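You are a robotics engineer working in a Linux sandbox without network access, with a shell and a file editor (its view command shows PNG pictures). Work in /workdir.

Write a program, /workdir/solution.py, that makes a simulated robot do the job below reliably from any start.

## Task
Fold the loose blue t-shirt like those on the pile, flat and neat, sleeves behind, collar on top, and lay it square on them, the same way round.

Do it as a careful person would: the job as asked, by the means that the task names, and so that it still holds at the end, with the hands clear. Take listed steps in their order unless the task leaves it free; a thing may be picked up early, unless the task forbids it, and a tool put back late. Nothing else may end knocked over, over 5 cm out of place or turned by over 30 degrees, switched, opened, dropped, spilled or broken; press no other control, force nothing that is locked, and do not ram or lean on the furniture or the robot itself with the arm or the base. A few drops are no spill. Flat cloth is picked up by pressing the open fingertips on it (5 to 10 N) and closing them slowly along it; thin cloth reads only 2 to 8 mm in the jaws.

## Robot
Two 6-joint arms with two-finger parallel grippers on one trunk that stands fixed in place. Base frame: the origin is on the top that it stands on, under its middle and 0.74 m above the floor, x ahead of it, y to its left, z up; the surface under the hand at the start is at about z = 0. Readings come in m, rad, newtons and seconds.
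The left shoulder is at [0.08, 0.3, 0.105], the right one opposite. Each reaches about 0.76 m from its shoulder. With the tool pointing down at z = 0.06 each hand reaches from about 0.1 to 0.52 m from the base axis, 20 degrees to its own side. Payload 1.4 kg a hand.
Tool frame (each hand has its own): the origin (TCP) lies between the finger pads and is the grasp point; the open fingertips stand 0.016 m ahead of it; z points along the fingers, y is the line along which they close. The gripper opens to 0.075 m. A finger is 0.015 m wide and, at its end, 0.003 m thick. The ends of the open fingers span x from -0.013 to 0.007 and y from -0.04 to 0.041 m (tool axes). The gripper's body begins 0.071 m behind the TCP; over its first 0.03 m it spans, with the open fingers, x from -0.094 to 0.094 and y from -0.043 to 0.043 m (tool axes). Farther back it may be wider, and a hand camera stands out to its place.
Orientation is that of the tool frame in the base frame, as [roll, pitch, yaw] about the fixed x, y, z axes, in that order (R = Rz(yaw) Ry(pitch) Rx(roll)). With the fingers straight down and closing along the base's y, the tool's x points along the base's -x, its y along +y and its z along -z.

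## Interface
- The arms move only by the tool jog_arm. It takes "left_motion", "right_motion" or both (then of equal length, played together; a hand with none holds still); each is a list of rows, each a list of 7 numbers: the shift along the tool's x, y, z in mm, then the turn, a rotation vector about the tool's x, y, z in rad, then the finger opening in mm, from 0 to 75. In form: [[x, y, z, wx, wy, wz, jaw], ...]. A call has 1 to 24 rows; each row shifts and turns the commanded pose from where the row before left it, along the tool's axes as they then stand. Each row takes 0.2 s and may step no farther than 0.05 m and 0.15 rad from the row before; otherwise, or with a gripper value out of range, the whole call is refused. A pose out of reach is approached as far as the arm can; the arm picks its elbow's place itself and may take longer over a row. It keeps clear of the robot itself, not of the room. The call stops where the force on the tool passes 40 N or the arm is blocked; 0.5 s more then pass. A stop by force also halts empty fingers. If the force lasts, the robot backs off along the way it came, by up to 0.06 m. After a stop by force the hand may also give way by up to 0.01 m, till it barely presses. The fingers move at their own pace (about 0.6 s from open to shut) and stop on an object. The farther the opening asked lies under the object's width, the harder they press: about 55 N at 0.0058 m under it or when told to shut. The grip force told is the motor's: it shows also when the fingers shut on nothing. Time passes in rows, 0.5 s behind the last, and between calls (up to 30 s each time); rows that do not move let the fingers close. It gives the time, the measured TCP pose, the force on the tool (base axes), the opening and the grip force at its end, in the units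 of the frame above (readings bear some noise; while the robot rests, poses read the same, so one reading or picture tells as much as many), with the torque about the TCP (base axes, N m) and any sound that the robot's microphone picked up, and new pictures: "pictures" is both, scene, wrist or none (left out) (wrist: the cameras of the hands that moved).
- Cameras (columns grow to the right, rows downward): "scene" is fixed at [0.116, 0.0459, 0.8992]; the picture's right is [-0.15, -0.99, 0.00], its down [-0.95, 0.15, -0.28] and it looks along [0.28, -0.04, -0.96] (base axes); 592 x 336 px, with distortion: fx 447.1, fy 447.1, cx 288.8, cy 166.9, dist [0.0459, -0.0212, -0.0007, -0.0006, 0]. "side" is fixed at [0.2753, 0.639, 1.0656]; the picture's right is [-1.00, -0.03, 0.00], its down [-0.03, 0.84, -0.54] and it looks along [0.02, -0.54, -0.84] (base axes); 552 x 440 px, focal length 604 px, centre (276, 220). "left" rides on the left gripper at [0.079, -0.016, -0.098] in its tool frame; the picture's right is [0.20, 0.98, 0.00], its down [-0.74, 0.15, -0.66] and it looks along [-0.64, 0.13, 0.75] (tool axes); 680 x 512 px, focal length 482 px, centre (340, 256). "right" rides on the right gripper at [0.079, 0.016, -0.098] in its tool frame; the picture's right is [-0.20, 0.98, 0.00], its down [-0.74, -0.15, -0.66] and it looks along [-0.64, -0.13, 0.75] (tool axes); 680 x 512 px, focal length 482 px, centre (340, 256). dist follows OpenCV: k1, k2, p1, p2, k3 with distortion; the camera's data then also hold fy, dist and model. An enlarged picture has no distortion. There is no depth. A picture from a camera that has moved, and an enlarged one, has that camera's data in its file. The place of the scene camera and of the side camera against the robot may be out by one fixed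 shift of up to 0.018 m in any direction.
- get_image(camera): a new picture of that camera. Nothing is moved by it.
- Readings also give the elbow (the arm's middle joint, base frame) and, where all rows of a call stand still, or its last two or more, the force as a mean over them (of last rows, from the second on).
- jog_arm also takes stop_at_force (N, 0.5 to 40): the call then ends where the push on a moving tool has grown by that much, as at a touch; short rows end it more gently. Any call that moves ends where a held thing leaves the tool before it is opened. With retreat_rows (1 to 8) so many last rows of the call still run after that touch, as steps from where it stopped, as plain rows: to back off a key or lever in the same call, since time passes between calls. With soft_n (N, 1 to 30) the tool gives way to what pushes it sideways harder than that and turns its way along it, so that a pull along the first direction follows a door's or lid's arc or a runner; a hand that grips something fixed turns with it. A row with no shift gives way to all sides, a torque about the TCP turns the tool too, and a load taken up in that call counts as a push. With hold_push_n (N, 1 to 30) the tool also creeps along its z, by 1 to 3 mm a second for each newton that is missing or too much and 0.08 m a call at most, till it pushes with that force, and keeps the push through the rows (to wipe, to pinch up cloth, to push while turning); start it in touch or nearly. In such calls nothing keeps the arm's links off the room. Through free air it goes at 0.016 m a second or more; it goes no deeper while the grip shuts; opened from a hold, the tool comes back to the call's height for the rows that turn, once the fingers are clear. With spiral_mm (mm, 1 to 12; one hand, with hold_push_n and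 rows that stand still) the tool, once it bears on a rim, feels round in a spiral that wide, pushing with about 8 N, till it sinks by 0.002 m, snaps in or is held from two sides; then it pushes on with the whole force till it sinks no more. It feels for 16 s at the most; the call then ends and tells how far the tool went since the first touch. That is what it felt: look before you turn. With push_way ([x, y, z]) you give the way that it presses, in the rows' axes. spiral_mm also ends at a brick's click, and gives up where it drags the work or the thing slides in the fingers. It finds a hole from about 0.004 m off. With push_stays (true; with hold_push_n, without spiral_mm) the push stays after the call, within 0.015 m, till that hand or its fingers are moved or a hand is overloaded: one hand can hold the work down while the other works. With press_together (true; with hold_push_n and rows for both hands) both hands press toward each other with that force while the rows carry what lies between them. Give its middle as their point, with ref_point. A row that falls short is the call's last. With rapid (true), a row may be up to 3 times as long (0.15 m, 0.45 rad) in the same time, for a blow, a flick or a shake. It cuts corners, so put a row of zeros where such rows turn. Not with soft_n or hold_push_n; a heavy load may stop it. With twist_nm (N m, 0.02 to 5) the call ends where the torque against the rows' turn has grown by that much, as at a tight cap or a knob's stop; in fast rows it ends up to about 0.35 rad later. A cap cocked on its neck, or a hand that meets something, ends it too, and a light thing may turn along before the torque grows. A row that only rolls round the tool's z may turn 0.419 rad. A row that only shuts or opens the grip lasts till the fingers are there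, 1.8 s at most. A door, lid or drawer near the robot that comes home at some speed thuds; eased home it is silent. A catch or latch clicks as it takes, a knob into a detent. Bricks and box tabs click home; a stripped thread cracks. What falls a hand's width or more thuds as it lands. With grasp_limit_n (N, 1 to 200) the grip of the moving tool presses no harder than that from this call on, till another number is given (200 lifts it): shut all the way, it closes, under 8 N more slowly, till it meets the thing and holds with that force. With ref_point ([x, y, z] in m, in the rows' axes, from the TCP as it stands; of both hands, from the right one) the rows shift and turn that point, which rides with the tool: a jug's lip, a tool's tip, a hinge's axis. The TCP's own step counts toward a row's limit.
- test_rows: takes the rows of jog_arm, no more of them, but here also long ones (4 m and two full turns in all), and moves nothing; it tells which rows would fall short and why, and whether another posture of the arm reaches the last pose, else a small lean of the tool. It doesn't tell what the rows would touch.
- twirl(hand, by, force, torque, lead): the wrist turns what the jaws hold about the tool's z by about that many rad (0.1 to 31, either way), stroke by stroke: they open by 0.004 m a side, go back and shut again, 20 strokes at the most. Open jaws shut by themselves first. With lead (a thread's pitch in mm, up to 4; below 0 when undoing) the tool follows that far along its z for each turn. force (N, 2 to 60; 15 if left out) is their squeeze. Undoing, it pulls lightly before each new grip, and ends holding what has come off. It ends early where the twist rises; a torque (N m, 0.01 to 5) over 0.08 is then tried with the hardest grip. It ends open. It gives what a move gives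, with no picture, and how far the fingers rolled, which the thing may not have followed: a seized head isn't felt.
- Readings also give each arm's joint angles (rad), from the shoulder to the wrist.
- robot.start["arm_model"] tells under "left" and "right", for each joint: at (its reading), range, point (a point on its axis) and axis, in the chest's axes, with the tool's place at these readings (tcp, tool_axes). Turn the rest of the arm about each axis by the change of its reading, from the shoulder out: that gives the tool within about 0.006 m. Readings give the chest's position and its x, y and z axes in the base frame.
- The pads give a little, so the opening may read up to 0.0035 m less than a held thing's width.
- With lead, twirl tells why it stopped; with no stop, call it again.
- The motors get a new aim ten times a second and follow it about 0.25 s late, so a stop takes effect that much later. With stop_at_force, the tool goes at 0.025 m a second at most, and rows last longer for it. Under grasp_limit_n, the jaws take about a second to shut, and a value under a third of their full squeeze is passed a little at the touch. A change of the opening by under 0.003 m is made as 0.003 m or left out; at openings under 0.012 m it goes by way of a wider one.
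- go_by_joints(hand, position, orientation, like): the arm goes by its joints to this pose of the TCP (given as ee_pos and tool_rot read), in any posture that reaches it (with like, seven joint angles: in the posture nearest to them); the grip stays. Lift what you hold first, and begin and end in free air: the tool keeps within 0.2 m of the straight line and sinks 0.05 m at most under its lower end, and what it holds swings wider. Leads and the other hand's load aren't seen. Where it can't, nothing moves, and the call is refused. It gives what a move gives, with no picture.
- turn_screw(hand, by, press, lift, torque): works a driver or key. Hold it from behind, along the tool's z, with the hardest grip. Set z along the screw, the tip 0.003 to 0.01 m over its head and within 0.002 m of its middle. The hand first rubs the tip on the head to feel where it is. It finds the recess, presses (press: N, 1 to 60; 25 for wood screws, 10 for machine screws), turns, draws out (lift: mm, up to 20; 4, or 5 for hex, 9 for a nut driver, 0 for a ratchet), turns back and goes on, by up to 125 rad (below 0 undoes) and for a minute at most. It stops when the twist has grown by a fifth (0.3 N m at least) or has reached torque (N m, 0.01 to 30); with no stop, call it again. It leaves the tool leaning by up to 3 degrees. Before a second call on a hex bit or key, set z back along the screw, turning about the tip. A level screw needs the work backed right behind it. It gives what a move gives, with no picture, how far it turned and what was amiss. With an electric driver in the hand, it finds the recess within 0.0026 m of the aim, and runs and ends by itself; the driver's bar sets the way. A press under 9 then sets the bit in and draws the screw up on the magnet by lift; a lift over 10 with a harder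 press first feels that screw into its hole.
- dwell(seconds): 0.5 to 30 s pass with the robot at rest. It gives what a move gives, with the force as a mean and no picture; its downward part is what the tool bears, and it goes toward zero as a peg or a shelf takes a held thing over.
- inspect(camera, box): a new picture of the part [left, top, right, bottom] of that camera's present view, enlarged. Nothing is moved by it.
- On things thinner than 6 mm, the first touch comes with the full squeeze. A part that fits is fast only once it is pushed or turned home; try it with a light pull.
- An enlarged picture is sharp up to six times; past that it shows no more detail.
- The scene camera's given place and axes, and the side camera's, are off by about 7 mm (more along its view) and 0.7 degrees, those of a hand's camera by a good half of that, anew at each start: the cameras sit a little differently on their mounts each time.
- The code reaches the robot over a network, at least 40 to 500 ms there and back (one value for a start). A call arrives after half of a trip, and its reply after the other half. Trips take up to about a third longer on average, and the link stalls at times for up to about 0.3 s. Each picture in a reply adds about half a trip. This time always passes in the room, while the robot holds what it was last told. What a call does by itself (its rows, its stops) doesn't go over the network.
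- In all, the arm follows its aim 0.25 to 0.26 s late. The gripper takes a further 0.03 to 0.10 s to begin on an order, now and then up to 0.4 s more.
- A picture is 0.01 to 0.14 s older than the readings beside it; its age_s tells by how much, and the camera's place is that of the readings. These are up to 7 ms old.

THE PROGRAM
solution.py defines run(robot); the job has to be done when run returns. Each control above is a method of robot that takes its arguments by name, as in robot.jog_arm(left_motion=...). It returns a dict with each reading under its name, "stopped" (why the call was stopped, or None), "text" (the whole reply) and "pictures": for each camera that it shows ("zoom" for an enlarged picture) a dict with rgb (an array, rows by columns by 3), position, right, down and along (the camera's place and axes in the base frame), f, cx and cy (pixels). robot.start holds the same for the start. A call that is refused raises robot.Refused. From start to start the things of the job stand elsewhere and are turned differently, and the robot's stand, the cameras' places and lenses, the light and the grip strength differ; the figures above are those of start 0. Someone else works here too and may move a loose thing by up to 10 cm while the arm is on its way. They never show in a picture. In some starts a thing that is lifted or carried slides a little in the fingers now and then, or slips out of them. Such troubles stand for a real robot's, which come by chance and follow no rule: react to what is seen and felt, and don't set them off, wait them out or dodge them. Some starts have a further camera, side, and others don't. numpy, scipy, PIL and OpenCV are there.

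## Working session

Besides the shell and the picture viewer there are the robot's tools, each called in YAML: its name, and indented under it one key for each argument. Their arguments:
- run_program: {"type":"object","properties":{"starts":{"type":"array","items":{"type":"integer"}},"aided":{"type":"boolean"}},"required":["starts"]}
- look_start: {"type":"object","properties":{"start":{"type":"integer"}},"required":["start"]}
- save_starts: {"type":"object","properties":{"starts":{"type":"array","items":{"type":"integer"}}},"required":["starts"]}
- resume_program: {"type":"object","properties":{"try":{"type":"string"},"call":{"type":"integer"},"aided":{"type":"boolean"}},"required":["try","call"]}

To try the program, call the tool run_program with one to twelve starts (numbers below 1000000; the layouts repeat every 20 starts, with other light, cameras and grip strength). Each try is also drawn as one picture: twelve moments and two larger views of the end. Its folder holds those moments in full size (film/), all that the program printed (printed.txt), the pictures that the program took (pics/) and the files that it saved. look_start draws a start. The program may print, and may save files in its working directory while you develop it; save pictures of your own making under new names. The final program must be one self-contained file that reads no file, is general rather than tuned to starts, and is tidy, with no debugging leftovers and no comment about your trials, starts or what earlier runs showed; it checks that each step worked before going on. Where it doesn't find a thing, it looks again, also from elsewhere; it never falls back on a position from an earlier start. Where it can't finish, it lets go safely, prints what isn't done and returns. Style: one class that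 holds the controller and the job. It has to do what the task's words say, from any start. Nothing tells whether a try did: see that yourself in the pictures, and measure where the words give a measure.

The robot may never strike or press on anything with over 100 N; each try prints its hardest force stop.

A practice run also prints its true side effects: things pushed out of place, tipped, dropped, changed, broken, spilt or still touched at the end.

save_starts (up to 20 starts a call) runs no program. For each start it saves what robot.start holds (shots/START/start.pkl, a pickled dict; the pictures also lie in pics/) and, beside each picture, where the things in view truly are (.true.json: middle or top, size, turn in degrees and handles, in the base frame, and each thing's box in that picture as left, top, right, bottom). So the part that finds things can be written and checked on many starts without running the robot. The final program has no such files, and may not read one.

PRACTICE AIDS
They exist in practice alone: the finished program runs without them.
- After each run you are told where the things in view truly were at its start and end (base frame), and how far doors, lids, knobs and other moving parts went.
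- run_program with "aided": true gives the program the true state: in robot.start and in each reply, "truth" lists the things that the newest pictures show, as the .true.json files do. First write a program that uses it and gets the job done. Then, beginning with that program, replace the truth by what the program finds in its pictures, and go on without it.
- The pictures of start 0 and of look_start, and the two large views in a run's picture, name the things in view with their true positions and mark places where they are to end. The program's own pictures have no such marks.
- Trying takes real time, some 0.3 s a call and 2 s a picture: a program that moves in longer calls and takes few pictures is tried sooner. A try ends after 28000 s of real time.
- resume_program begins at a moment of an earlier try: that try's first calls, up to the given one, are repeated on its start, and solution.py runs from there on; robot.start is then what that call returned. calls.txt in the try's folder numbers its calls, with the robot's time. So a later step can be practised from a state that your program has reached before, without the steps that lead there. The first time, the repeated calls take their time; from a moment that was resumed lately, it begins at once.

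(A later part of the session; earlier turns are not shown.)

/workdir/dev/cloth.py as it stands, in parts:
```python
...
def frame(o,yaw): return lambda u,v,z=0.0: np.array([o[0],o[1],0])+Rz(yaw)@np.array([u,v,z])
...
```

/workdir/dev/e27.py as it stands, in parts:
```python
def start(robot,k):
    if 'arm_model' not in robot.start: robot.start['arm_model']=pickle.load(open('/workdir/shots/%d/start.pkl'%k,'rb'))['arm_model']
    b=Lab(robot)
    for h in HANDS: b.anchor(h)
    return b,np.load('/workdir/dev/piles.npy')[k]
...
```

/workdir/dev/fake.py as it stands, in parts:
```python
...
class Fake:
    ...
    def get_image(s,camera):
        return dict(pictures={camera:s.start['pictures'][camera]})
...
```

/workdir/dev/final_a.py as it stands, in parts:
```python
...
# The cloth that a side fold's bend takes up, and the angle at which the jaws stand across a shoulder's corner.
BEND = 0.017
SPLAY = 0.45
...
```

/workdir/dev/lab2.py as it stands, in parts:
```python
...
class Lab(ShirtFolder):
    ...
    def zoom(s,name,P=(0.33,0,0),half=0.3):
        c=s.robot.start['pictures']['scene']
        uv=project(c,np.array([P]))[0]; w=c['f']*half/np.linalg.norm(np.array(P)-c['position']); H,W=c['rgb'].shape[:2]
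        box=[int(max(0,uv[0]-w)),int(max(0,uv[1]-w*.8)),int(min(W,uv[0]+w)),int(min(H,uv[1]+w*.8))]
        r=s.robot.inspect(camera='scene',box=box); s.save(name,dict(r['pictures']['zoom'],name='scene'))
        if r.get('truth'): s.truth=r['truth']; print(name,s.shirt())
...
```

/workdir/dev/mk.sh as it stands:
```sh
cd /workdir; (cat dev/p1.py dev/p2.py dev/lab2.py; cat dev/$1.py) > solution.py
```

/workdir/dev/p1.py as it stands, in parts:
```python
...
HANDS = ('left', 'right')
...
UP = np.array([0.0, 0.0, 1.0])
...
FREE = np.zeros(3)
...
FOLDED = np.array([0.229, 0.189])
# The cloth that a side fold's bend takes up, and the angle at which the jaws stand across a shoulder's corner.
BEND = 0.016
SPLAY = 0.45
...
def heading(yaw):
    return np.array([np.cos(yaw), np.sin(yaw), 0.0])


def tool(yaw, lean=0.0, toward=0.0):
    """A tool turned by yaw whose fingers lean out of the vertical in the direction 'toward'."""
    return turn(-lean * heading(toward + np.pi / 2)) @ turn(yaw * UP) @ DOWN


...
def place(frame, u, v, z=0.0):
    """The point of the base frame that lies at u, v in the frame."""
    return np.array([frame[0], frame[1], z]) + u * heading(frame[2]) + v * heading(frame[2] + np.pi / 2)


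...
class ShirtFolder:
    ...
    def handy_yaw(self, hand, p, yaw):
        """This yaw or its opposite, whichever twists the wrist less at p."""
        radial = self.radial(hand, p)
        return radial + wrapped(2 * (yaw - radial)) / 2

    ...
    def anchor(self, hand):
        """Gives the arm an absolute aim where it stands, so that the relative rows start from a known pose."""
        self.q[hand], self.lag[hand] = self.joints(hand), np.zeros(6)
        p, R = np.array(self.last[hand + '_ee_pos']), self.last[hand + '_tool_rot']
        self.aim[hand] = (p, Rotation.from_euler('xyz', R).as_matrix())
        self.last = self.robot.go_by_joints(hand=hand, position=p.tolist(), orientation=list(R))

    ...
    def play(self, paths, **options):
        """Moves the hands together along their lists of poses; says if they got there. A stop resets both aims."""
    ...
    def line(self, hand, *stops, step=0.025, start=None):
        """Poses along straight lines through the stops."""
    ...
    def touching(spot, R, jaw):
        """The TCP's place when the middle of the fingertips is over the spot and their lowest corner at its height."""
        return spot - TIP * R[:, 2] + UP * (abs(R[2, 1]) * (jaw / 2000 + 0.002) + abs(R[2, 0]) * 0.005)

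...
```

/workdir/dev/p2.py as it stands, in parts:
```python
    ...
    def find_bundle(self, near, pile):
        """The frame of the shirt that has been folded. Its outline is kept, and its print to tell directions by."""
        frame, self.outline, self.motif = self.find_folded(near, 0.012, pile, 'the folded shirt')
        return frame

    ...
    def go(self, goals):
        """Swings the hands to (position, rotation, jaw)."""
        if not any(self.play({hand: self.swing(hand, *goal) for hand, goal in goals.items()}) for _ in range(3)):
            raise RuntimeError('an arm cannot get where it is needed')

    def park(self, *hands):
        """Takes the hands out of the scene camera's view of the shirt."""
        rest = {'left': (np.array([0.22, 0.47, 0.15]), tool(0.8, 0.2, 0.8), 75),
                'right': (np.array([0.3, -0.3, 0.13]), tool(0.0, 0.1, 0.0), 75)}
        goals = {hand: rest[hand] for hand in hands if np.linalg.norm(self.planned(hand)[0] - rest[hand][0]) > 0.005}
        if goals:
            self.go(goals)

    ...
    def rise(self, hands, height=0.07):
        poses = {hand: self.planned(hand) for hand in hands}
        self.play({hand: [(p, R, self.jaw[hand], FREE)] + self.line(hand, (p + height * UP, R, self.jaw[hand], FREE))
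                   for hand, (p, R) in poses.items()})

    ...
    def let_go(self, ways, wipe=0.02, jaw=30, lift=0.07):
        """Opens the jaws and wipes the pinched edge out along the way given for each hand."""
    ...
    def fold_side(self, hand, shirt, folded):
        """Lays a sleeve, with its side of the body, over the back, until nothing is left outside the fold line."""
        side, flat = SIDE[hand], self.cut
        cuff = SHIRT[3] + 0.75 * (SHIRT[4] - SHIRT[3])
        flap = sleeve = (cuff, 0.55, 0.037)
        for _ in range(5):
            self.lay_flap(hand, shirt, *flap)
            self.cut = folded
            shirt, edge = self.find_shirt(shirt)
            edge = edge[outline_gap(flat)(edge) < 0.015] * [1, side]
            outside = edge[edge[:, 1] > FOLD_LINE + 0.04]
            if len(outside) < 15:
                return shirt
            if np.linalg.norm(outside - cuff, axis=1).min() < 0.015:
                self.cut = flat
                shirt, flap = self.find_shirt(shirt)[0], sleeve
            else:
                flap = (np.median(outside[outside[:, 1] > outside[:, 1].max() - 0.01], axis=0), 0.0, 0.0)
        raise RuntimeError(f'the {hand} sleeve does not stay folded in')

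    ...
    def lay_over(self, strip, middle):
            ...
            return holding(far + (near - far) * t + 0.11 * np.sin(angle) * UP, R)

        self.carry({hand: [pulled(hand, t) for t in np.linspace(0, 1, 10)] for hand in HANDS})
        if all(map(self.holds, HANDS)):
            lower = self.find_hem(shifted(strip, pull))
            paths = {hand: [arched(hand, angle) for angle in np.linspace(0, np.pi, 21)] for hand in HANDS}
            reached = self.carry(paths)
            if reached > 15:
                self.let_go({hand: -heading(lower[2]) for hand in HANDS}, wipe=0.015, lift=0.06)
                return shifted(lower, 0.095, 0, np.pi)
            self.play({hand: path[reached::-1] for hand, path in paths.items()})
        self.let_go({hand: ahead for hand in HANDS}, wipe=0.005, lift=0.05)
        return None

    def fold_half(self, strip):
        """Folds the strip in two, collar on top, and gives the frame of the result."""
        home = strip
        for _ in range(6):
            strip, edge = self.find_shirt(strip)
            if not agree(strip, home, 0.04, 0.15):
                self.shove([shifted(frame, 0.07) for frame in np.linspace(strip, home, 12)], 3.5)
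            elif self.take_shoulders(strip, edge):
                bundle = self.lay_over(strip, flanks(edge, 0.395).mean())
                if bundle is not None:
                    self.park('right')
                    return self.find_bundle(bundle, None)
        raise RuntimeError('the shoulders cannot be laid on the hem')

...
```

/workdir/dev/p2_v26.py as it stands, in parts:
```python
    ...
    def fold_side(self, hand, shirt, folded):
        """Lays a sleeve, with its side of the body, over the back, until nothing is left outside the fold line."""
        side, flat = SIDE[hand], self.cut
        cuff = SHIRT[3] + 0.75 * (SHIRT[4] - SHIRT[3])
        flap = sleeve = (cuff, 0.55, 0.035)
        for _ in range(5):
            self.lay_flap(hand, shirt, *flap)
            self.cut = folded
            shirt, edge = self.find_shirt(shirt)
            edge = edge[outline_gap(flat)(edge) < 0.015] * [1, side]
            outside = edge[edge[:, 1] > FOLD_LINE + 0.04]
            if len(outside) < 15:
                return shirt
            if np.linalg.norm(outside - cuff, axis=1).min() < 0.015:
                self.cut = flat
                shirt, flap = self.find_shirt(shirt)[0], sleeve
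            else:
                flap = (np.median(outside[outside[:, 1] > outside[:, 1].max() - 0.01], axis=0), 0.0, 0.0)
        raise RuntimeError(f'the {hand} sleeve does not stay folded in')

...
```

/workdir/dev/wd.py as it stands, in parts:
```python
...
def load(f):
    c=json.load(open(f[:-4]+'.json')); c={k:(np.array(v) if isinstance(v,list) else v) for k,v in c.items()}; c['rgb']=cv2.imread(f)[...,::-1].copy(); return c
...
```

View /tmp/a.png

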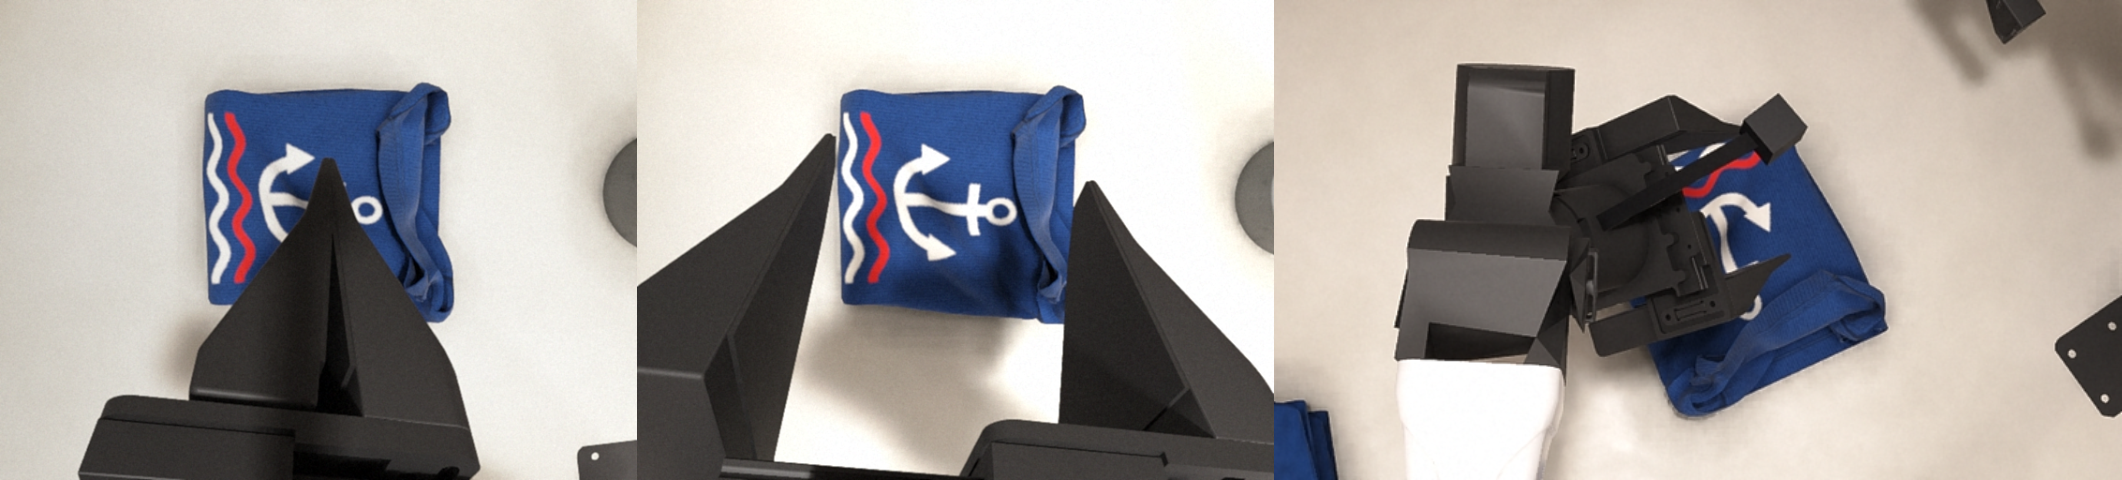

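```bash
cd /workdir; cp dev/p1.py dev/p1_v28.py; cp dev/p2.py dev/p2_v28.py
cat > dev/e30.py <<'E'
def trial(robot):
    robot.start['arm_model']=pickle.load(open('/workdir/shots/6/start.pkl','rb'))['arm_model']
    if 'left' not in robot.start.get('pictures',{}): robot.start['pictures']={**robot.get_image(camera='left')['pictures'],**robot.get_image(camera='scene')['pictures']}
    b=Lab(robot)
    for h in HANDS: b.anchor(h)
    b.jaw={h:0.0 for h in HANDS}
    b.let_go({h:-heading(-0.11) for h in HANDS},wipe=0.035,lift=0.06)
    b.park('right')
    b.find_bundle(np.array([0.275,-0.024,3.032]),None)
    b.zoom('half',P=(0.3,0,0),half=0.24)
E
sh dev/mk.sh e30
```

```text
(no output)
```

resume_program:
  try: "037_start286"
  call: 79
  aided: true

```text
start 286: the program ran to its end; ended at 171 s after 12 calls; force stops 0; side effects: none; picture: runs/038_start286/film.png
truly, at the start (base frame, m): blue t-shirt middle [0.337, -0.035, 0.002], its own corners (two of the hem, then the upper outer ends) [[0.08, -0.158, 0.002], [0.139, 0.17, 0.002], [0.495, 0.193, 0.003], [0.405, -0.304, 0.003]], the middle of its top edge [0.537, -0.071, 0.002], 100% lying open; folded blue t-shirt middle [0.297, 0.416, 0.031], turned -104.0 degrees; folded blue t-shirt middle [0.293, 0.407, 0.01], turned -107.0 degrees
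truly, at the end (base frame, m): blue t-shirt middle [0.272, -0.028, 0.017], its own corners (two of the hem, then the upper outer ends) [[0.184, -0.086, 0.005], [0.209, 0.048, 0.012], [0.231, -0.062, 0.015], [0.281, -0.081, 0.015]], the middle of its top edge [0.162, -0.012, 0.003], 26% lying open
```

```bash
cd /workdir; cat runs/038_start286/log.txt; ls runs/038_start286; python3 -c "
import cv2,numpy as np,glob
a=[cv2.imread(n) for n in sorted(glob.glob('runs/038_start286/0*.png'))]
a=[cv2.resize(x,(int(x.shape[1]*480/x.shape[0]),480)) for x in a]
cv2.imwrite('/tmp/a.png',np.hstack(a))"
```

```text
let_go rt16 t158.4 
    l p[189  79 105] err[ 4 -2  2] rot[-1 -1  1] F[ 0  0 -3] w30.2
    r p[166 -96 114] err[2 4 4] rot[ 1 -1  0] F[ 1 -1 -3] w29.6
park.go rt20 t161.9 
    r p[ 300 -300  132] err[0 0 2] rot[0 0 0] F[-4  0 -4] w75.0
see_folded.look_down.go rt23 t168.7 
    l p[279   0 254] err[-1  0 -1] rot[0 0 0] F[-4  1 -4] w0.0
see_folded.look_down.go rt24 t170.3 
    l p[279   0 255] err[-1  0  0] rot[0 1 0] F[-6  1 -4] w75.0
folded [ 0.248 -0.01   3.045] [0.222 0.184]
half {'name': 'blue t-shirt', 'centre': [0.272, -0.028, 0.017], 'corners': [[0.376, 0.042, 0.01], [0.184, 0.074, 0.021], [0.16, -0.096, 0.028], [0.361, -0.122, 0.011]], 'top_z': 0.042, 'own_corners': [[0.184, -0.086, 0.005], [0.209, 0.048, 0.012], [0.231, -0.062, 0.015], [0.281, -0.081, 0.015]], 'lies_open': 0.26, 'neck': [0.162, -0.012, 0.003]}
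00_look_down_left.json
00_look_down_left.png
01_look_down_left.json
01_look_down_left.png
02_half.json
02_half.png
calls.txt
film
film.png
log.txt
pics
printed.txt
solution.py
```

View /tmp/a.png

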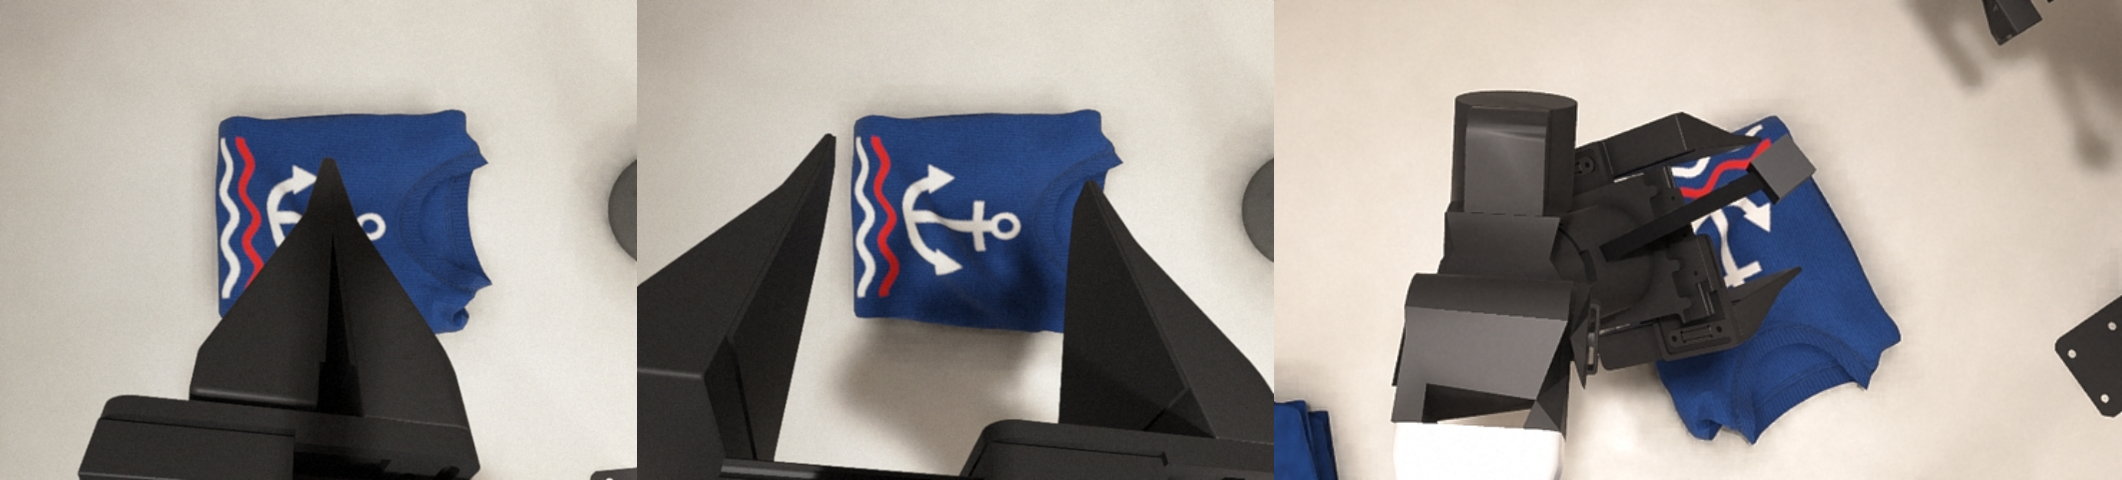

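```bash
cd /workdir; python3 - <<'E'
s=open('dev/p2.py').read()
s=s.replace('''    def fold_half(self, strip):''','''    def uncurl(self, bundle):
        """Strokes the collar end of the folded shirt outward, just over the cloth that lies flat."""
        R = tool(self.handy_yaw('left', bundle, bundle[2]))
        start, end = (self.touching(place(bundle, u, 0, 0.03), R, 75) for u in (-0.02, 0.13))
        self.go({'left': (start + 0.06 * UP, R, 75)})
        self.play({'left': self.line('left', (start, R, 75, FREE), (end, R, 75, FREE), step=0.015)})
        self.rise(['left'])

    def fold_half(self, strip):''')
open('dev/p2.py','w').write(s)
E
cat > dev/e30.py <<'E'
def trial(robot):
    robot.start['arm_model']=pickle.load(open('/workdir/shots/6/start.pkl','rb'))['arm_model']
    if 'left' not in robot.start.get('pictures',{}): robot.start['pictures']={**robot.get_image(camera='left')['pictures'],**robot.get_image(camera='scene')['pictures']}
    b=Lab(robot)
    for h in HANDS: b.anchor(h)
    b.jaw={h:0.0 for h in HANDS}
    b.let_go({h:-heading(-0.11) for h in HANDS},wipe=0.015,lift=0.06)
    b.park('right')
    f=b.find_bundle(np.array([0.275,-0.024,3.032]),None)
    b.zoom('half',P=(0.3,0,0),half=0.24)
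    b.uncurl(np.array([0.275,-0.024,3.032]))
    f=b.find_bundle(f,None)
    b.zoom('half',P=(0.3,0,0),half=0.24)
E
sh dev/mk.sh e30
```

```text
(no output)
```

resume_program:
  try: "037_start286"
  call: 79
  aided: true

```text
start 286: the program ran to its end; ended at 190 s after 24 calls; force stops 0; side effects: none; picture: runs/039_start286/film.png
truly, at the start (base frame, m): blue t-shirt middle [0.337, -0.035, 0.002], its own corners (two of the hem, then the upper outer ends) [[0.08, -0.158, 0.002], [0.139, 0.17, 0.002], [0.495, 0.193, 0.003], [0.405, -0.304, 0.003]], the middle of its top edge [0.537, -0.071, 0.002], 100% lying open; folded blue t-shirt middle [0.297, 0.416, 0.031], turned -104.0 degrees; folded blue t-shirt middle [0.293, 0.407, 0.01], turned -107.0 degrees
truly, at the end (base frame, m): blue t-shirt middle [0.193, -0.038, 0.015], its own corners (two of the hem, then the upper outer ends) [[0.095, -0.05, 0.005], [0.184, 0.057, 0.009], [0.142, -0.046, 0.011], [0.176, -0.089, 0.014]], the middle of its top edge [0.109, 0.041, 0.002], 27% lying open
```

```bash
cd /workdir; cat runs/039_start286/log.txt; python3 -c "
import cv2,numpy as np,glob
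a=[cv2.imread(n) for n in sorted(glob.glob('runs/039_start286/0*left.png'))]
a=[cv2.resize(x,(int(x.shape[1]*380/x.shape[0]),380)) for x in a]
cv2.imwrite('/tmp/a.png',np.hstack(a))"
```

```text
let_go rt20 t158.0 
    l p[208  76 104] err[ 2 -2  1] rot[-1 -1  0] F[ 0  0 -3] w30.2
    r p[185 -99 114] err[2 3 4] rot[ 1 -1  0] F[ 1 -1 -3] w29.6
park.go rt26 t161.6 
    r p[ 299 -300  131] err[-1  0  1] rot[0 0 0] F[-5  1 -3] w75.0
see_folded.look_down.go rt30 t168.2 
    l p[278   0 254] err[-2  0 -1] rot[ 0 -1 -1] F[-5  0 -5] w0.0
see_folded.look_down.go rt32 t169.8 
    l p[279   0 255] err[-1  0  0] rot[0 1 0] F[-4  1 -3] w75.0
folded [ 0.262 -0.01   3.04 ] [0.195 0.19 ]
half {'name': 'blue t-shirt', 'centre': [0.274, -0.028, 0.018], 'corners': [[0.376, 0.043, 0.02], [0.201, 0.073, 0.047], [0.171, -0.097, 0.006], [0.361, -0.122, 0.011]], 'top_z': 0.075, 'own_corners': [[0.184, -0.086, 0.005], [0.21, 0.048, 0.012], [0.231, -0.062, 0.015], [0.281, -0.081, 0.015]], 'lies_open': 0.23, 'neck': [0.231, -0.015, 0.055]}
uncurl.go rt35 t174.4 
    l p[295 -25 108] err[1 1 2] rot[0 0 0] F[-5  7 -4] w75.0
uncurl rt49 t178.2 
    l p[148 -10  42] err[ 2  0 -4] rot[ 1 -1  0] F[ 4 -6  1] w75.0
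uncurl.rise rt55 t179.7 
    l p[151 -15 113] err[ 5 -5 -3] rot[ 0 -1  1] F[ 1  1 -2] w75.0
see_folded.look_down.go rt57 t183.2 
    l p[268  16 254] err[ 1  1 -1] rot[ 1 -1  0] F[ 3 -1  4] w0.0
see_folded.look_down.go rt59 t184.9 
    l p[268  15 256] err[1 0 1] rot[0 0 0] F[ 3 -2  4] w75.0
see_folded.look_down.go rt60 t186.6 
    l p[182   4 255] err[ 0 -1  0] rot[0 0 0] F[ 4 -1  2] w0.0
see_folded.look_down.go rt61 t188.1 
    l p[180   4 254] err[-2 -1 -1] rot[ 0  0 -1] F[ 3 -1  1] w75.0
folded [ 0.174 -0.008  2.438] [0.226 0.187]
half {'name': 'blue t-shirt', 'centre': [0.193, -0.038, 0.015], 'corners': [[0.323, -0.036, 0.013], [0.173, 0.094, 0.012], [0.056, -0.036, 0.012], [0.218, -0.165, 0.018]], 'top_z': 0.041, 'own_corners': [[0.095, -0.05, 0.005], [0.184, 0.057, 0.009], [0.142, -0.046, 0.011], [0.176, -0.089, 0.014]], 'lies_open': 0.27, 'neck': [0.109, 0.041, 0.002]}
```

View /tmp/a.png

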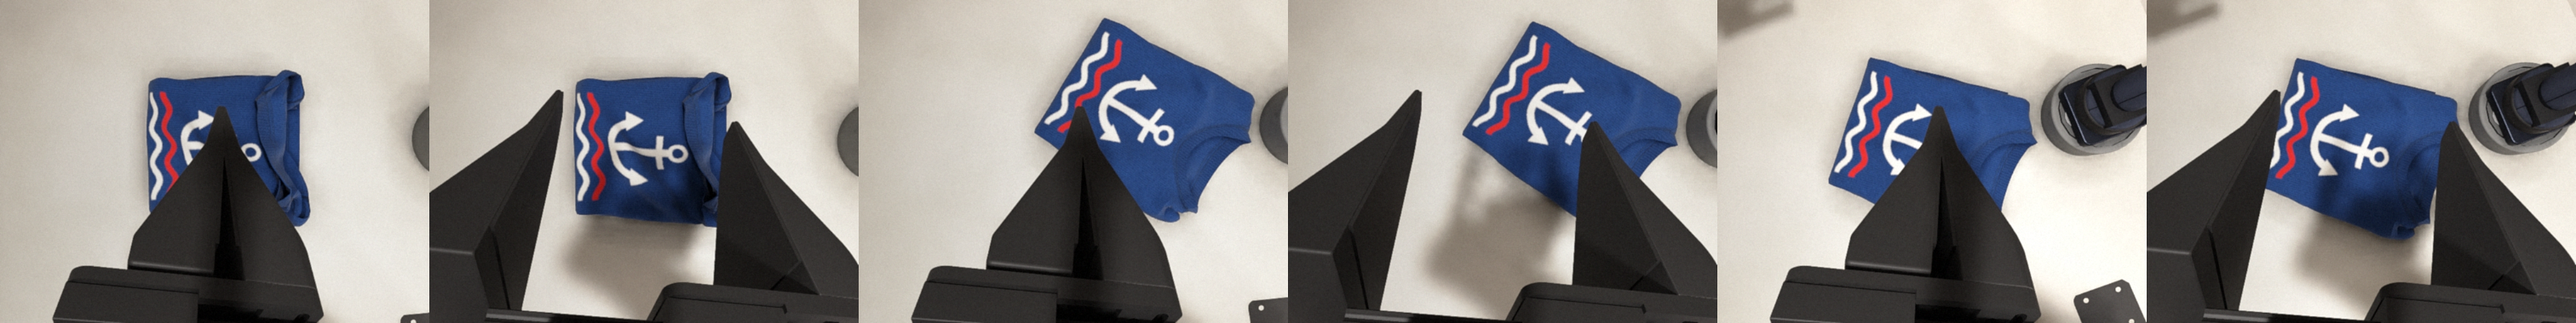

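```bash
cd /workdir; sed -i 's/self.touching(place(bundle, u, 0, 0.03), R, 75) for u in (-0.02, 0.13))/self.touching(place(bundle, u, 0, 0.047), R, 75) for u in (-0.01, 0.12))/; s/(start + 0.06 \* UP, R, 75)/(start + 0.05 * UP, R, 75)/' dev/p2.py; sh dev/mk.sh e30
```

```text
(no output)
```

resume_program:
  try: "037_start286"
  call: 79
  aided: true

```text
start 286: the program ran to its end; ended at 186 s after 20 calls; force stops 0; side effects: none; picture: runs/040_start286/film.png
truly, at the start (base frame, m): blue t-shirt middle [0.337, -0.035, 0.002], its own corners (two of the hem, then the upper outer ends) [[0.08, -0.158, 0.002], [0.139, 0.17, 0.002], [0.495, 0.193, 0.003], [0.405, -0.304, 0.003]], the middle of its top edge [0.537, -0.071, 0.002], 100% lying open; folded blue t-shirt middle [0.297, 0.416, 0.031], turned -104.0 degrees; folded blue t-shirt middle [0.293, 0.407, 0.01], turned -107.0 degrees
truly, at the end (base frame, m): blue t-shirt middle [0.272, -0.028, 0.017], its own corners (two of the hem, then the upper outer ends) [[0.184, -0.086, 0.005], [0.21, 0.048, 0.012], [0.231, -0.062, 0.015], [0.281, -0.081, 0.015]], the middle of its top edge [0.162, -0.011, 0.005], 26% lying open
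```

```bash
cd /workdir; tail -n 14 runs/040_start286/log.txt; python3 -c "
import cv2,numpy as np,glob
a=[cv2.imread(n) for n in sorted(glob.glob('runs/040_start286/0*left.png'))]
a=[cv2.resize(x,(int(x.shape[1]*380/x.shape[0]),380)) for x in a]
cv2.imwrite('/tmp/a.png',np.hstack(a))"
```

```text
folded [ 0.262 -0.01   3.04 ] [0.195 0.19 ]
half {'name': 'blue t-shirt', 'centre': [0.274, -0.028, 0.018], 'corners': [[0.376, 0.043, 0.02], [0.201, 0.073, 0.047], [0.171, -0.097, 0.006], [0.361, -0.122, 0.011]], 'top_z': 0.075, 'own_corners': [[0.184, -0.086, 0.005], [0.21, 0.048, 0.012], [0.231, -0.062, 0.015], [0.281, -0.081, 0.015]], 'lies_open': 0.23, 'neck': [0.231, -0.015, 0.055]}
uncurl.go rt28 t174.4 
    l p[284 -25 115] err[0 0 2] rot[-1  0  1] F[-4  7 -4] w75.0
uncurl rt35 t177.7 
    l p[156 -11  59] err[ 0  0 -4] rot[1 0 0] F[ 2 -5  0] w75.0
uncurl.rise rt38 t179.2 
    l p[159 -16 130] err[ 3 -6 -3] rot[-1 -1  1] F[ 0  0 -2] w75.0
see_folded.look_down.go rt40 t182.7 
    l p[268  16 253] err[ 1  2 -2] rot[1 0 0] F[ 4 -2  3] w0.0
see_folded.look_down.go rt41 t184.4 
    l p[267  15 255] err[1 0 0] rot[0 0 0] F[ 3 -2  2] w75.0
folded [ 0.248 -0.01   3.046] [0.22  0.183]
half {'name': 'blue t-shirt', 'centre': [0.272, -0.028, 0.017], 'corners': [[0.376, 0.043, 0.02], [0.185, 0.073, 0.027], [0.159, -0.095, 0.028], [0.361, -0.122, 0.011]], 'top_z': 0.042, 'own_corners': [[0.184, -0.086, 0.005], [0.21, 0.048, 0.012], [0.231, -0.062, 0.015], [0.281, -0.081, 0.015]], 'lies_open': 0.26, 'neck': [0.162, -0.011, 0.005]}
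```

View /tmp/a.png

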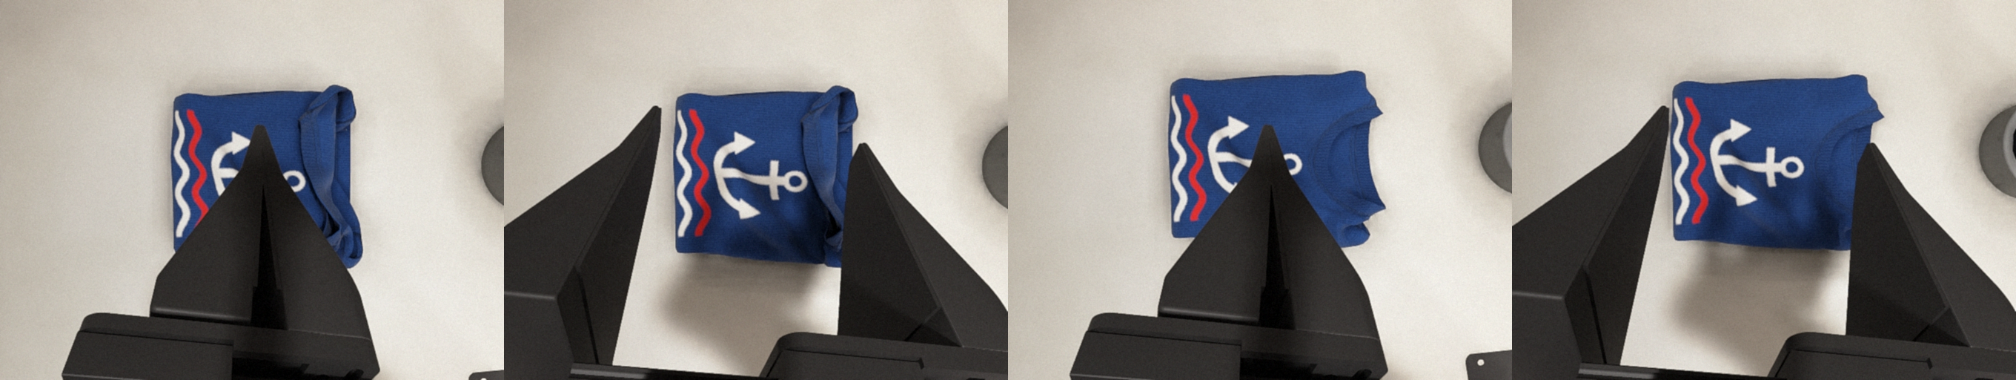

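```bash
cd /workdir; python3 - <<'E'
s=open('dev/p2.py').read()
a=s.index('    def uncurl'); b=s.index('    def fold_half')
s=s[:a]+'''    def uncurl(self, bundle):
        """If the folded shirt is short, strokes its collar end outward, in case it stands up. Gives its frame."""
        if np.ptp(self.outline[:, 0]) > FOLDED[0] - 0.015:
            return bundle
        R = tool(self.handy_yaw('left', bundle, bundle[2]))
        start, end = (self.touching(place(bundle, u, 0, 0.047), R, 75) for u in (-0.01, 0.12))
        self.go({'left': (start + 0.05 * UP, R, 75)})
        self.play({'left': self.line('left', (start, R, 75, FREE), (end, R, 75, FREE), step=0.015)})
        self.rise(['left'])
        return self.find_bundle(bundle, None)

'''+s[b:]
s=s.replace("""                    self.park('right')
                    return self.find_bundle(bundle, None)""","""                    self.park('right')
                    return self.uncurl(self.find_bundle(bundle, None))""")
s=s.replace("for hand in HANDS}, wipe=0.015, lift=0.06)","for hand in HANDS}, wipe=0.03, lift=0.06)")
s=s.replace("(cuff, 0.55, 0.037)","(cuff, 0.55, 0.035)")
open('dev/p2.py','w').write(s)
s=open('dev/p1.py').read()
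s=s.replace("BEND = 0.016","BEND = 0.017")
open('dev/p1.py','w').write(s)
E
diff dev/p2.py dev/p2_v28.py; sh dev/mk.sh e29; ls -d runs/*_start3[2-9]? 2>/dev/null
```

```text
331c331
<         flap = sleeve = (cuff, 0.55, 0.035)
---
>         flap = sleeve = (cuff, 0.55, 0.037)
406c406
<                 self.let_go({hand: -heading(lower[2]) for hand in HANDS}, wipe=0.03, lift=0.06)
---
>                 self.let_go({hand: -heading(lower[2]) for hand in HANDS}, wipe=0.015, lift=0.06)
412,422d411
<     def uncurl(self, bundle):
<         """If the folded shirt is short, strokes its collar end outward, in case it stands up. Gives its frame."""
<         if np.ptp(self.outline[:, 0]) > FOLDED[0] - 0.015:
<             return bundle
<         R = tool(self.handy_yaw('left', bundle, bundle[2]))
<         start, end = (self.touching(place(bundle, u, 0, 0.047), R, 75) for u in (-0.01, 0.12))
<         self.go({'left': (start + 0.05 * UP, R, 75)})
<         self.play({'left': self.line('left', (start, R, 75, FREE), (end, R, 75, FREE), step=0.015)})
<         self.rise(['left'])
<         return self.find_bundle(bundle, None)
< 
434c423
<                     return self.uncurl(self.find_bundle(bundle, None))
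---
>                     return self.find_bundle(bundle, None)
```

run_program:
  starts: [320,321,322,323,324,325,326,327,328,329,331,332]
  aided: true

```text
start 320: the program ran to its end; ended at 373 s after 190 calls; force stops 0; side effects: none; picture: runs/041_start320/film.png
truly, at the start (base frame, m): blue t-shirt middle [0.364, 0.051, 0.002], its own corners (two of the hem, then the upper outer ends) [[0.141, -0.126, 0.002], [0.125, 0.207, 0.002], [0.467, 0.309, 0.003], [0.491, -0.195, 0.003]], the middle of its top edge [0.567, 0.061, 0.002], 100% lying open; folded blue t-shirt middle [0.236, 0.496, 0.031], turned -62.0 degrees; folded blue t-shirt middle [0.239, 0.484, 0.01], turned -64.0 degrees
truly, at the end (base frame, m): blue t-shirt middle [0.233, 0.494, 0.052], its own corners (two of the hem, then the upper outer ends) [[0.283, 0.589, 0.048], [0.351, 0.476, 0.047], [0.245, 0.549, 0.055], [0.257, 0.46, 0.049]], the middle of its top edge [0.324, 0.551, 0.05], 27% lying open; folded blue t-shirt middle [0.236, 0.497, 0.031], turned -61.0 degrees; folded blue t-shirt middle [0.238, 0.484, 0.01], turned -64.0 degrees

start 321: the program ran to its end; ended at 401 s after 204 calls; force stops 0; side effects: none; picture: runs/041_start321/film.png
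truly, at the start (base frame, m): blue t-shirt middle [0.369, -0.043, 0.002], its own corners (two of the hem, then the upper outer ends) [[0.165, -0.242, 0.002], [0.115, 0.087, 0.002], [0.445, 0.224, 0.003], [0.52, -0.275, 0.003]], the middle of its top edge [0.57, -0.013, 0.002], 100% lying open; folded blue t-shirt middle [0.235, 0.492, 0.031], turned -84.0 degrees; folded blue t-shirt middle [0.237, 0.488, 0.01], turned -87.0 degrees
truly, at the end (base frame, m): blue t-shirt middle [0.231, 0.489, 0.053], its own corners (two of the hem, then the upper outer ends) [[0.311, 0.528, 0.047], [0.308, 0.423, 0.053], [0.251, 0.478, 0.046], [0.205, 0.564, 0.052]], the middle of its top edge [0.335, 0.508, 0.043], 26% lying open; folded blue t-shirt middle [0.235, 0.493, 0.031], turned -84.0 degrees; folded blue t-shirt middle [0.237, 0.488, 0.01], turned -86.0 degrees

start 322: the program ran to its end; ended at 458 s after 197 calls; force stops 0; side effects: none; picture: runs/041_start322/film.png
truly, at the start (base frame, m): blue t-shirt middle [0.317, 0.018, 0.002], its own corners (two of the hem, then the upper outer ends) [[0.046, -0.072, 0.002], [0.145, 0.246, 0.002], [0.502, 0.225, 0.003], [0.351, -0.257, 0.003]], the middle of its top edge [0.51, -0.042, 0.002], 100% lying open; folded blue t-shirt middle [0.255, 0.529, 0.031], turned -62.0 degrees; folded blue t-shirt middle [0.257, 0.517, 0.01], turned -65.0 degrees
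truly, at the end (base frame, m): blue t-shirt middle [0.255, 0.527, 0.053], its own corners (two of the hem, then the upper outer ends) [[0.287, 0.623, 0.047], [0.365, 0.498, 0.047], [0.273, 0.573, 0.057], [0.272, 0.558, 0.046]], the middle of its top edge [0.344, 0.593, 0.043], 28% lying open; folded blue t-shirt middle [0.255, 0.529, 0.031], turned -62.0 degrees; folded blue t-shirt middle [0.257, 0.517, 0.01], turned -65.0 degrees

start 323: the program ran to its end; ended at 389 s after 184 calls; force stops 0; side effects: none; picture: runs/041_start323/film.png
truly, at the start (base frame, m): blue t-shirt middle [0.305, 0.012, 0.002], its own corners (two of the hem, then the upper outer ends) [[0.124, -0.209, 0.002], [0.038, 0.112, 0.002], [0.35, 0.285, 0.003], [0.481, -0.202, 0.003]], the middle of its top edge [0.501, 0.064, 0.002], 100% lying open; folded blue t-shirt middle [0.277, 0.518, 0.031], turned -85.0 degrees; folded blue t-shirt middle [0.279, 0.513, 0.01], turned -87.0 degrees
truly, at the end (base frame, m): blue t-shirt middle [0.273, 0.514, 0.052], its own corners (two of the hem, then the upper outer ends) [[0.346, 0.579, 0.047], [0.369, 0.443, 0.047], [0.288, 0.525, 0.05], [0.3, 0.49, 0.046]], the middle of its top edge [0.383, 0.534, 0.043], 28% lying open; folded blue t-shirt middle [0.277, 0.519, 0.031], turned -84.0 degrees; folded blue t-shirt middle [0.279, 0.513, 0.01], turned -87.0 degrees

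start 324: the program ran to its end; ended at 465 s after 209 calls; force stops 0; side effects: none; picture: runs/041_start324/film.png
truly, at the start (base frame, m): blue t-shirt middle [0.329, -0.058, 0.002], its own corners (two of the hem, then the upper outer ends) [[0.153, -0.283, 0.002], [0.06, 0.037, 0.002], [0.369, 0.216, 0.003], [0.509, -0.269, 0.003]], the middle of its top edge [0.524, -0.002, 0.002], 100% lying open; folded blue t-shirt middle [0.317, 0.372, 0.031], turned -115.0 degrees; folded blue t-shirt middle [0.31, 0.37, 0.01], turned -118.0 degrees
truly, at the end (base frame, m): blue t-shirt middle [0.32, 0.366, 0.053], its own corners (two of the hem, then the upper outer ends) [[0.43, 0.371, 0.047], [0.367, 0.262, 0.047], [0.369, 0.374, 0.054], [0.325, 0.354, 0.046]], the middle of its top edge [0.419, 0.333, 0.05], 27% lying open; folded blue t-shirt middle [0.317, 0.372, 0.031], turned -115.0 degrees; folded blue t-shirt middle [0.31, 0.37, 0.01], turned -118.0 degrees

start 325: the program ran to its end; ended at 365 s after 186 calls; force stops 0; side effects: none; picture: runs/041_start325/film.png
truly, at the start (base frame, m): blue t-shirt middle [0.44, 0.081, 0.002], its own corners (two of the hem, then the upper outer ends) [[0.233, -0.115, 0.002], [0.188, 0.215, 0.002], [0.52, 0.346, 0.003], [0.588, -0.154, 0.003]], the middle of its top edge [0.641, 0.108, 0.002], 100% lying open; folded blue t-shirt middle [0.241, 0.469, 0.031], turned -74.0 degrees; folded blue t-shirt middle [0.243, 0.466, 0.01], turned -77.0 degrees
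truly, at the end (base frame, m): blue t-shirt middle [0.23, 0.468, 0.052], its own corners (two of the hem, then the upper outer ends) [[0.3, 0.539, 0.049], [0.328, 0.42, 0.047], [0.265, 0.513, 0.053], [0.237, 0.486, 0.047]], the middle of its top edge [0.332, 0.512, 0.043], 28% lying open; folded blue t-shirt middle [0.239, 0.471, 0.031], turned -74.0 degrees; folded blue t-shirt middle [0.243, 0.466, 0.01], turned -77.0 degrees

start 326: the program ran to its end; ended at 452 s after 212 calls; force stops 0; side effects: none; picture: runs/041_start326/film.png
truly, at the start (base frame, m): blue t-shirt middle [0.337, -0.035, 0.002], its own corners (two of the hem, then the upper outer ends) [[0.08, -0.158, 0.002], [0.139, 0.17, 0.002], [0.495, 0.193, 0.003], [0.405, -0.304, 0.003]], the middle of its top edge [0.537, -0.071, 0.002], 100% lying open; folded blue t-shirt middle [0.297, 0.416, 0.031], turned -104.0 degrees; folded blue t-shirt middle [0.293, 0.407, 0.01], turned -107.0 degrees
truly, at the end (base frame, m): blue t-shirt middle [0.298, 0.406, 0.051], its own corners (two of the hem, then the upper outer ends) [[0.377, 0.309, 0.045], [0.296, 0.282, 0.024], [0.367, 0.453, 0.046], [0.323, 0.383, 0.054]], the middle of its top edge [0.397, 0.398, 0.047], 29% lying open; folded blue t-shirt middle [0.297, 0.416, 0.031], turned -104.0 degrees; folded blue t-shirt middle [0.293, 0.407, 0.01], turned -107.0 degrees

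start 327: the program ran to its end; ended at 387 s after 199 calls; force stops 0; side effects: none; picture: runs/041_start327/film.png
truly, at the start (base frame, m): blue t-shirt middle [0.378, 0.01, 0.002], its own corners (two of the hem, then the upper outer ends) [[0.202, -0.215, 0.002], [0.109, 0.105, 0.002], [0.418, 0.284, 0.003], [0.558, -0.201, 0.003]], the middle of its top edge [0.573, 0.066, 0.002], 100% lying open; folded blue t-shirt middle [0.24, 0.534, 0.031], turned -61.0 degrees; folded blue t-shirt middle [0.242, 0.523, 0.01], turned -64.0 degrees
truly, at the end (base frame, m): blue t-shirt middle [0.233, 0.538, 0.053], its own corners (two of the hem, then the upper outer ends) [[0.285, 0.627, 0.048], [0.345, 0.517, 0.047], [0.259, 0.565, 0.055], [0.242, 0.56, 0.047]], the middle of its top edge [0.316, 0.598, 0.049], 27% lying open; folded blue t-shirt middle [0.239, 0.535, 0.031], turned -61.0 degrees; folded blue t-shirt middle [0.242, 0.523, 0.01], turned -64.0 degrees

start 328: the program ran to its end; ended at 412 s after 192 calls; force stops 0; side effects: none; picture: runs/041_start328/film.png
truly, at the start (base frame, m): blue t-shirt middle [0.414, 0.0, 0.002], its own corners (two of the hem, then the upper outer ends) [[0.208, -0.198, 0.002], [0.161, 0.132, 0.002], [0.492, 0.266, 0.003], [0.563, -0.234, 0.003]], the middle of its top edge [0.615, 0.028, 0.002], 100% lying open; folded blue t-shirt middle [0.241, 0.47, 0.031], turned -96.0 degrees; folded blue t-shirt middle [0.239, 0.457, 0.01], turned -99.0 degrees
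truly, at the end (base frame, m): blue t-shirt middle [0.239, 0.475, 0.053], its own corners (two of the hem, then the upper outer ends) [[0.324, 0.509, 0.047], [0.303, 0.401, 0.047], [0.281, 0.48, 0.051], [0.241, 0.559, 0.041]], the middle of its top edge [0.349, 0.471, 0.044], 28% lying open; folded blue t-shirt middle [0.242, 0.47, 0.031], turned -96.0 degrees; folded blue t-shirt middle [0.239, 0.457, 0.01], turned -99.0 degrees

start 329: the program ran to its end; ended at 401 s after 191 calls; force stops 0; side effects: none; picture: runs/041_start329/film.png
truly, at the start (base frame, m): blue t-shirt middle [0.356, -0.066, 0.002], its own corners (two of the hem, then the upper outer ends) [[0.113, -0.216, 0.002], [0.137, 0.116, 0.002], [0.488, 0.177, 0.003], [0.453, -0.326, 0.003]], the middle of its top edge [0.558, -0.081, 0.002], 100% lying open; folded blue t-shirt middle [0.313, 0.448, 0.031], turned -87.0 degrees; folded blue t-shirt middle [0.313, 0.441, 0.01], turned -90.0 degrees
truly, at the end (base frame, m): blue t-shirt middle [0.3, 0.441, 0.054], its own corners (two of the hem, then the upper outer ends) [[0.385, 0.489, 0.048], [0.374, 0.373, 0.052], [0.351, 0.47, 0.06], [0.311, 0.47, 0.057]], the middle of its top edge [0.407, 0.454, 0.043], 26% lying open; folded blue t-shirt middle [0.313, 0.448, 0.031], turned -87.0 degrees; folded blue t-shirt middle [0.313, 0.441, 0.01], turned -90.0 degrees

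start 331: the program ran to its end; ended at 402 s after 174 calls; force stops 0; side effects: none; picture: runs/041_start331/film.png
truly, at the start (base frame, m): blue t-shirt middle [0.413, 0.043, 0.002], its own corners (two of the hem, then the upper outer ends) [[0.189, -0.133, 0.002], [0.175, 0.199, 0.002], [0.517, 0.3, 0.003], [0.539, -0.204, 0.003]], the middle of its top edge [0.616, 0.052, 0.002], 100% lying open; folded blue t-shirt middle [0.28, 0.39, 0.031], turned -75.0 degrees; folded blue t-shirt middle [0.282, 0.387, 0.01], turned -77.0 degrees
truly, at the end (base frame, m): blue t-shirt middle [0.275, 0.385, 0.053], its own corners (two of the hem, then the upper outer ends) [[0.336, 0.47, 0.047], [0.382, 0.343, 0.047], [0.307, 0.39, 0.046], [0.282, 0.416, 0.046]], the middle of its top edge [0.375, 0.421, 0.043], 27% lying open; folded blue t-shirt middle [0.279, 0.391, 0.031], turned -74.0 degrees; folded blue t-shirt middle [0.282, 0.387, 0.01], turned -77.0 degrees

start 332: the program ran to its end; ended at 398 s after 202 calls; force stops 0; side effects: none; picture: runs/041_start332/film.png
truly, at the start (base frame, m): blue t-shirt middle [0.361, 0.033, 0.002], its own corners (two of the hem, then the upper outer ends) [[0.113, -0.108, 0.002], [0.148, 0.223, 0.002], [0.502, 0.272, 0.003], [0.449, -0.23, 0.003]], the middle of its top edge [0.563, 0.012, 0.002], 100% lying open; folded blue t-shirt middle [0.327, 0.524, 0.031], turned -60.0 degrees; folded blue t-shirt middle [0.329, 0.513, 0.01], turned -62.0 degrees
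truly, at the end (base frame, m): blue t-shirt middle [0.32, 0.535, 0.052], its own corners (two of the hem, then the upper outer ends) [[0.34, 0.648, 0.044], [0.428, 0.54, 0.046], [0.348, 0.576, 0.047], [0.318, 0.535, 0.046]], the middle of its top edge [0.418, 0.585, 0.046], 29% lying open; folded blue t-shirt middle [0.327, 0.525, 0.031], turned -60.0 degrees; folded blue t-shirt middle [0.329, 0.513, 0.01], turned -62.0 degrees
```

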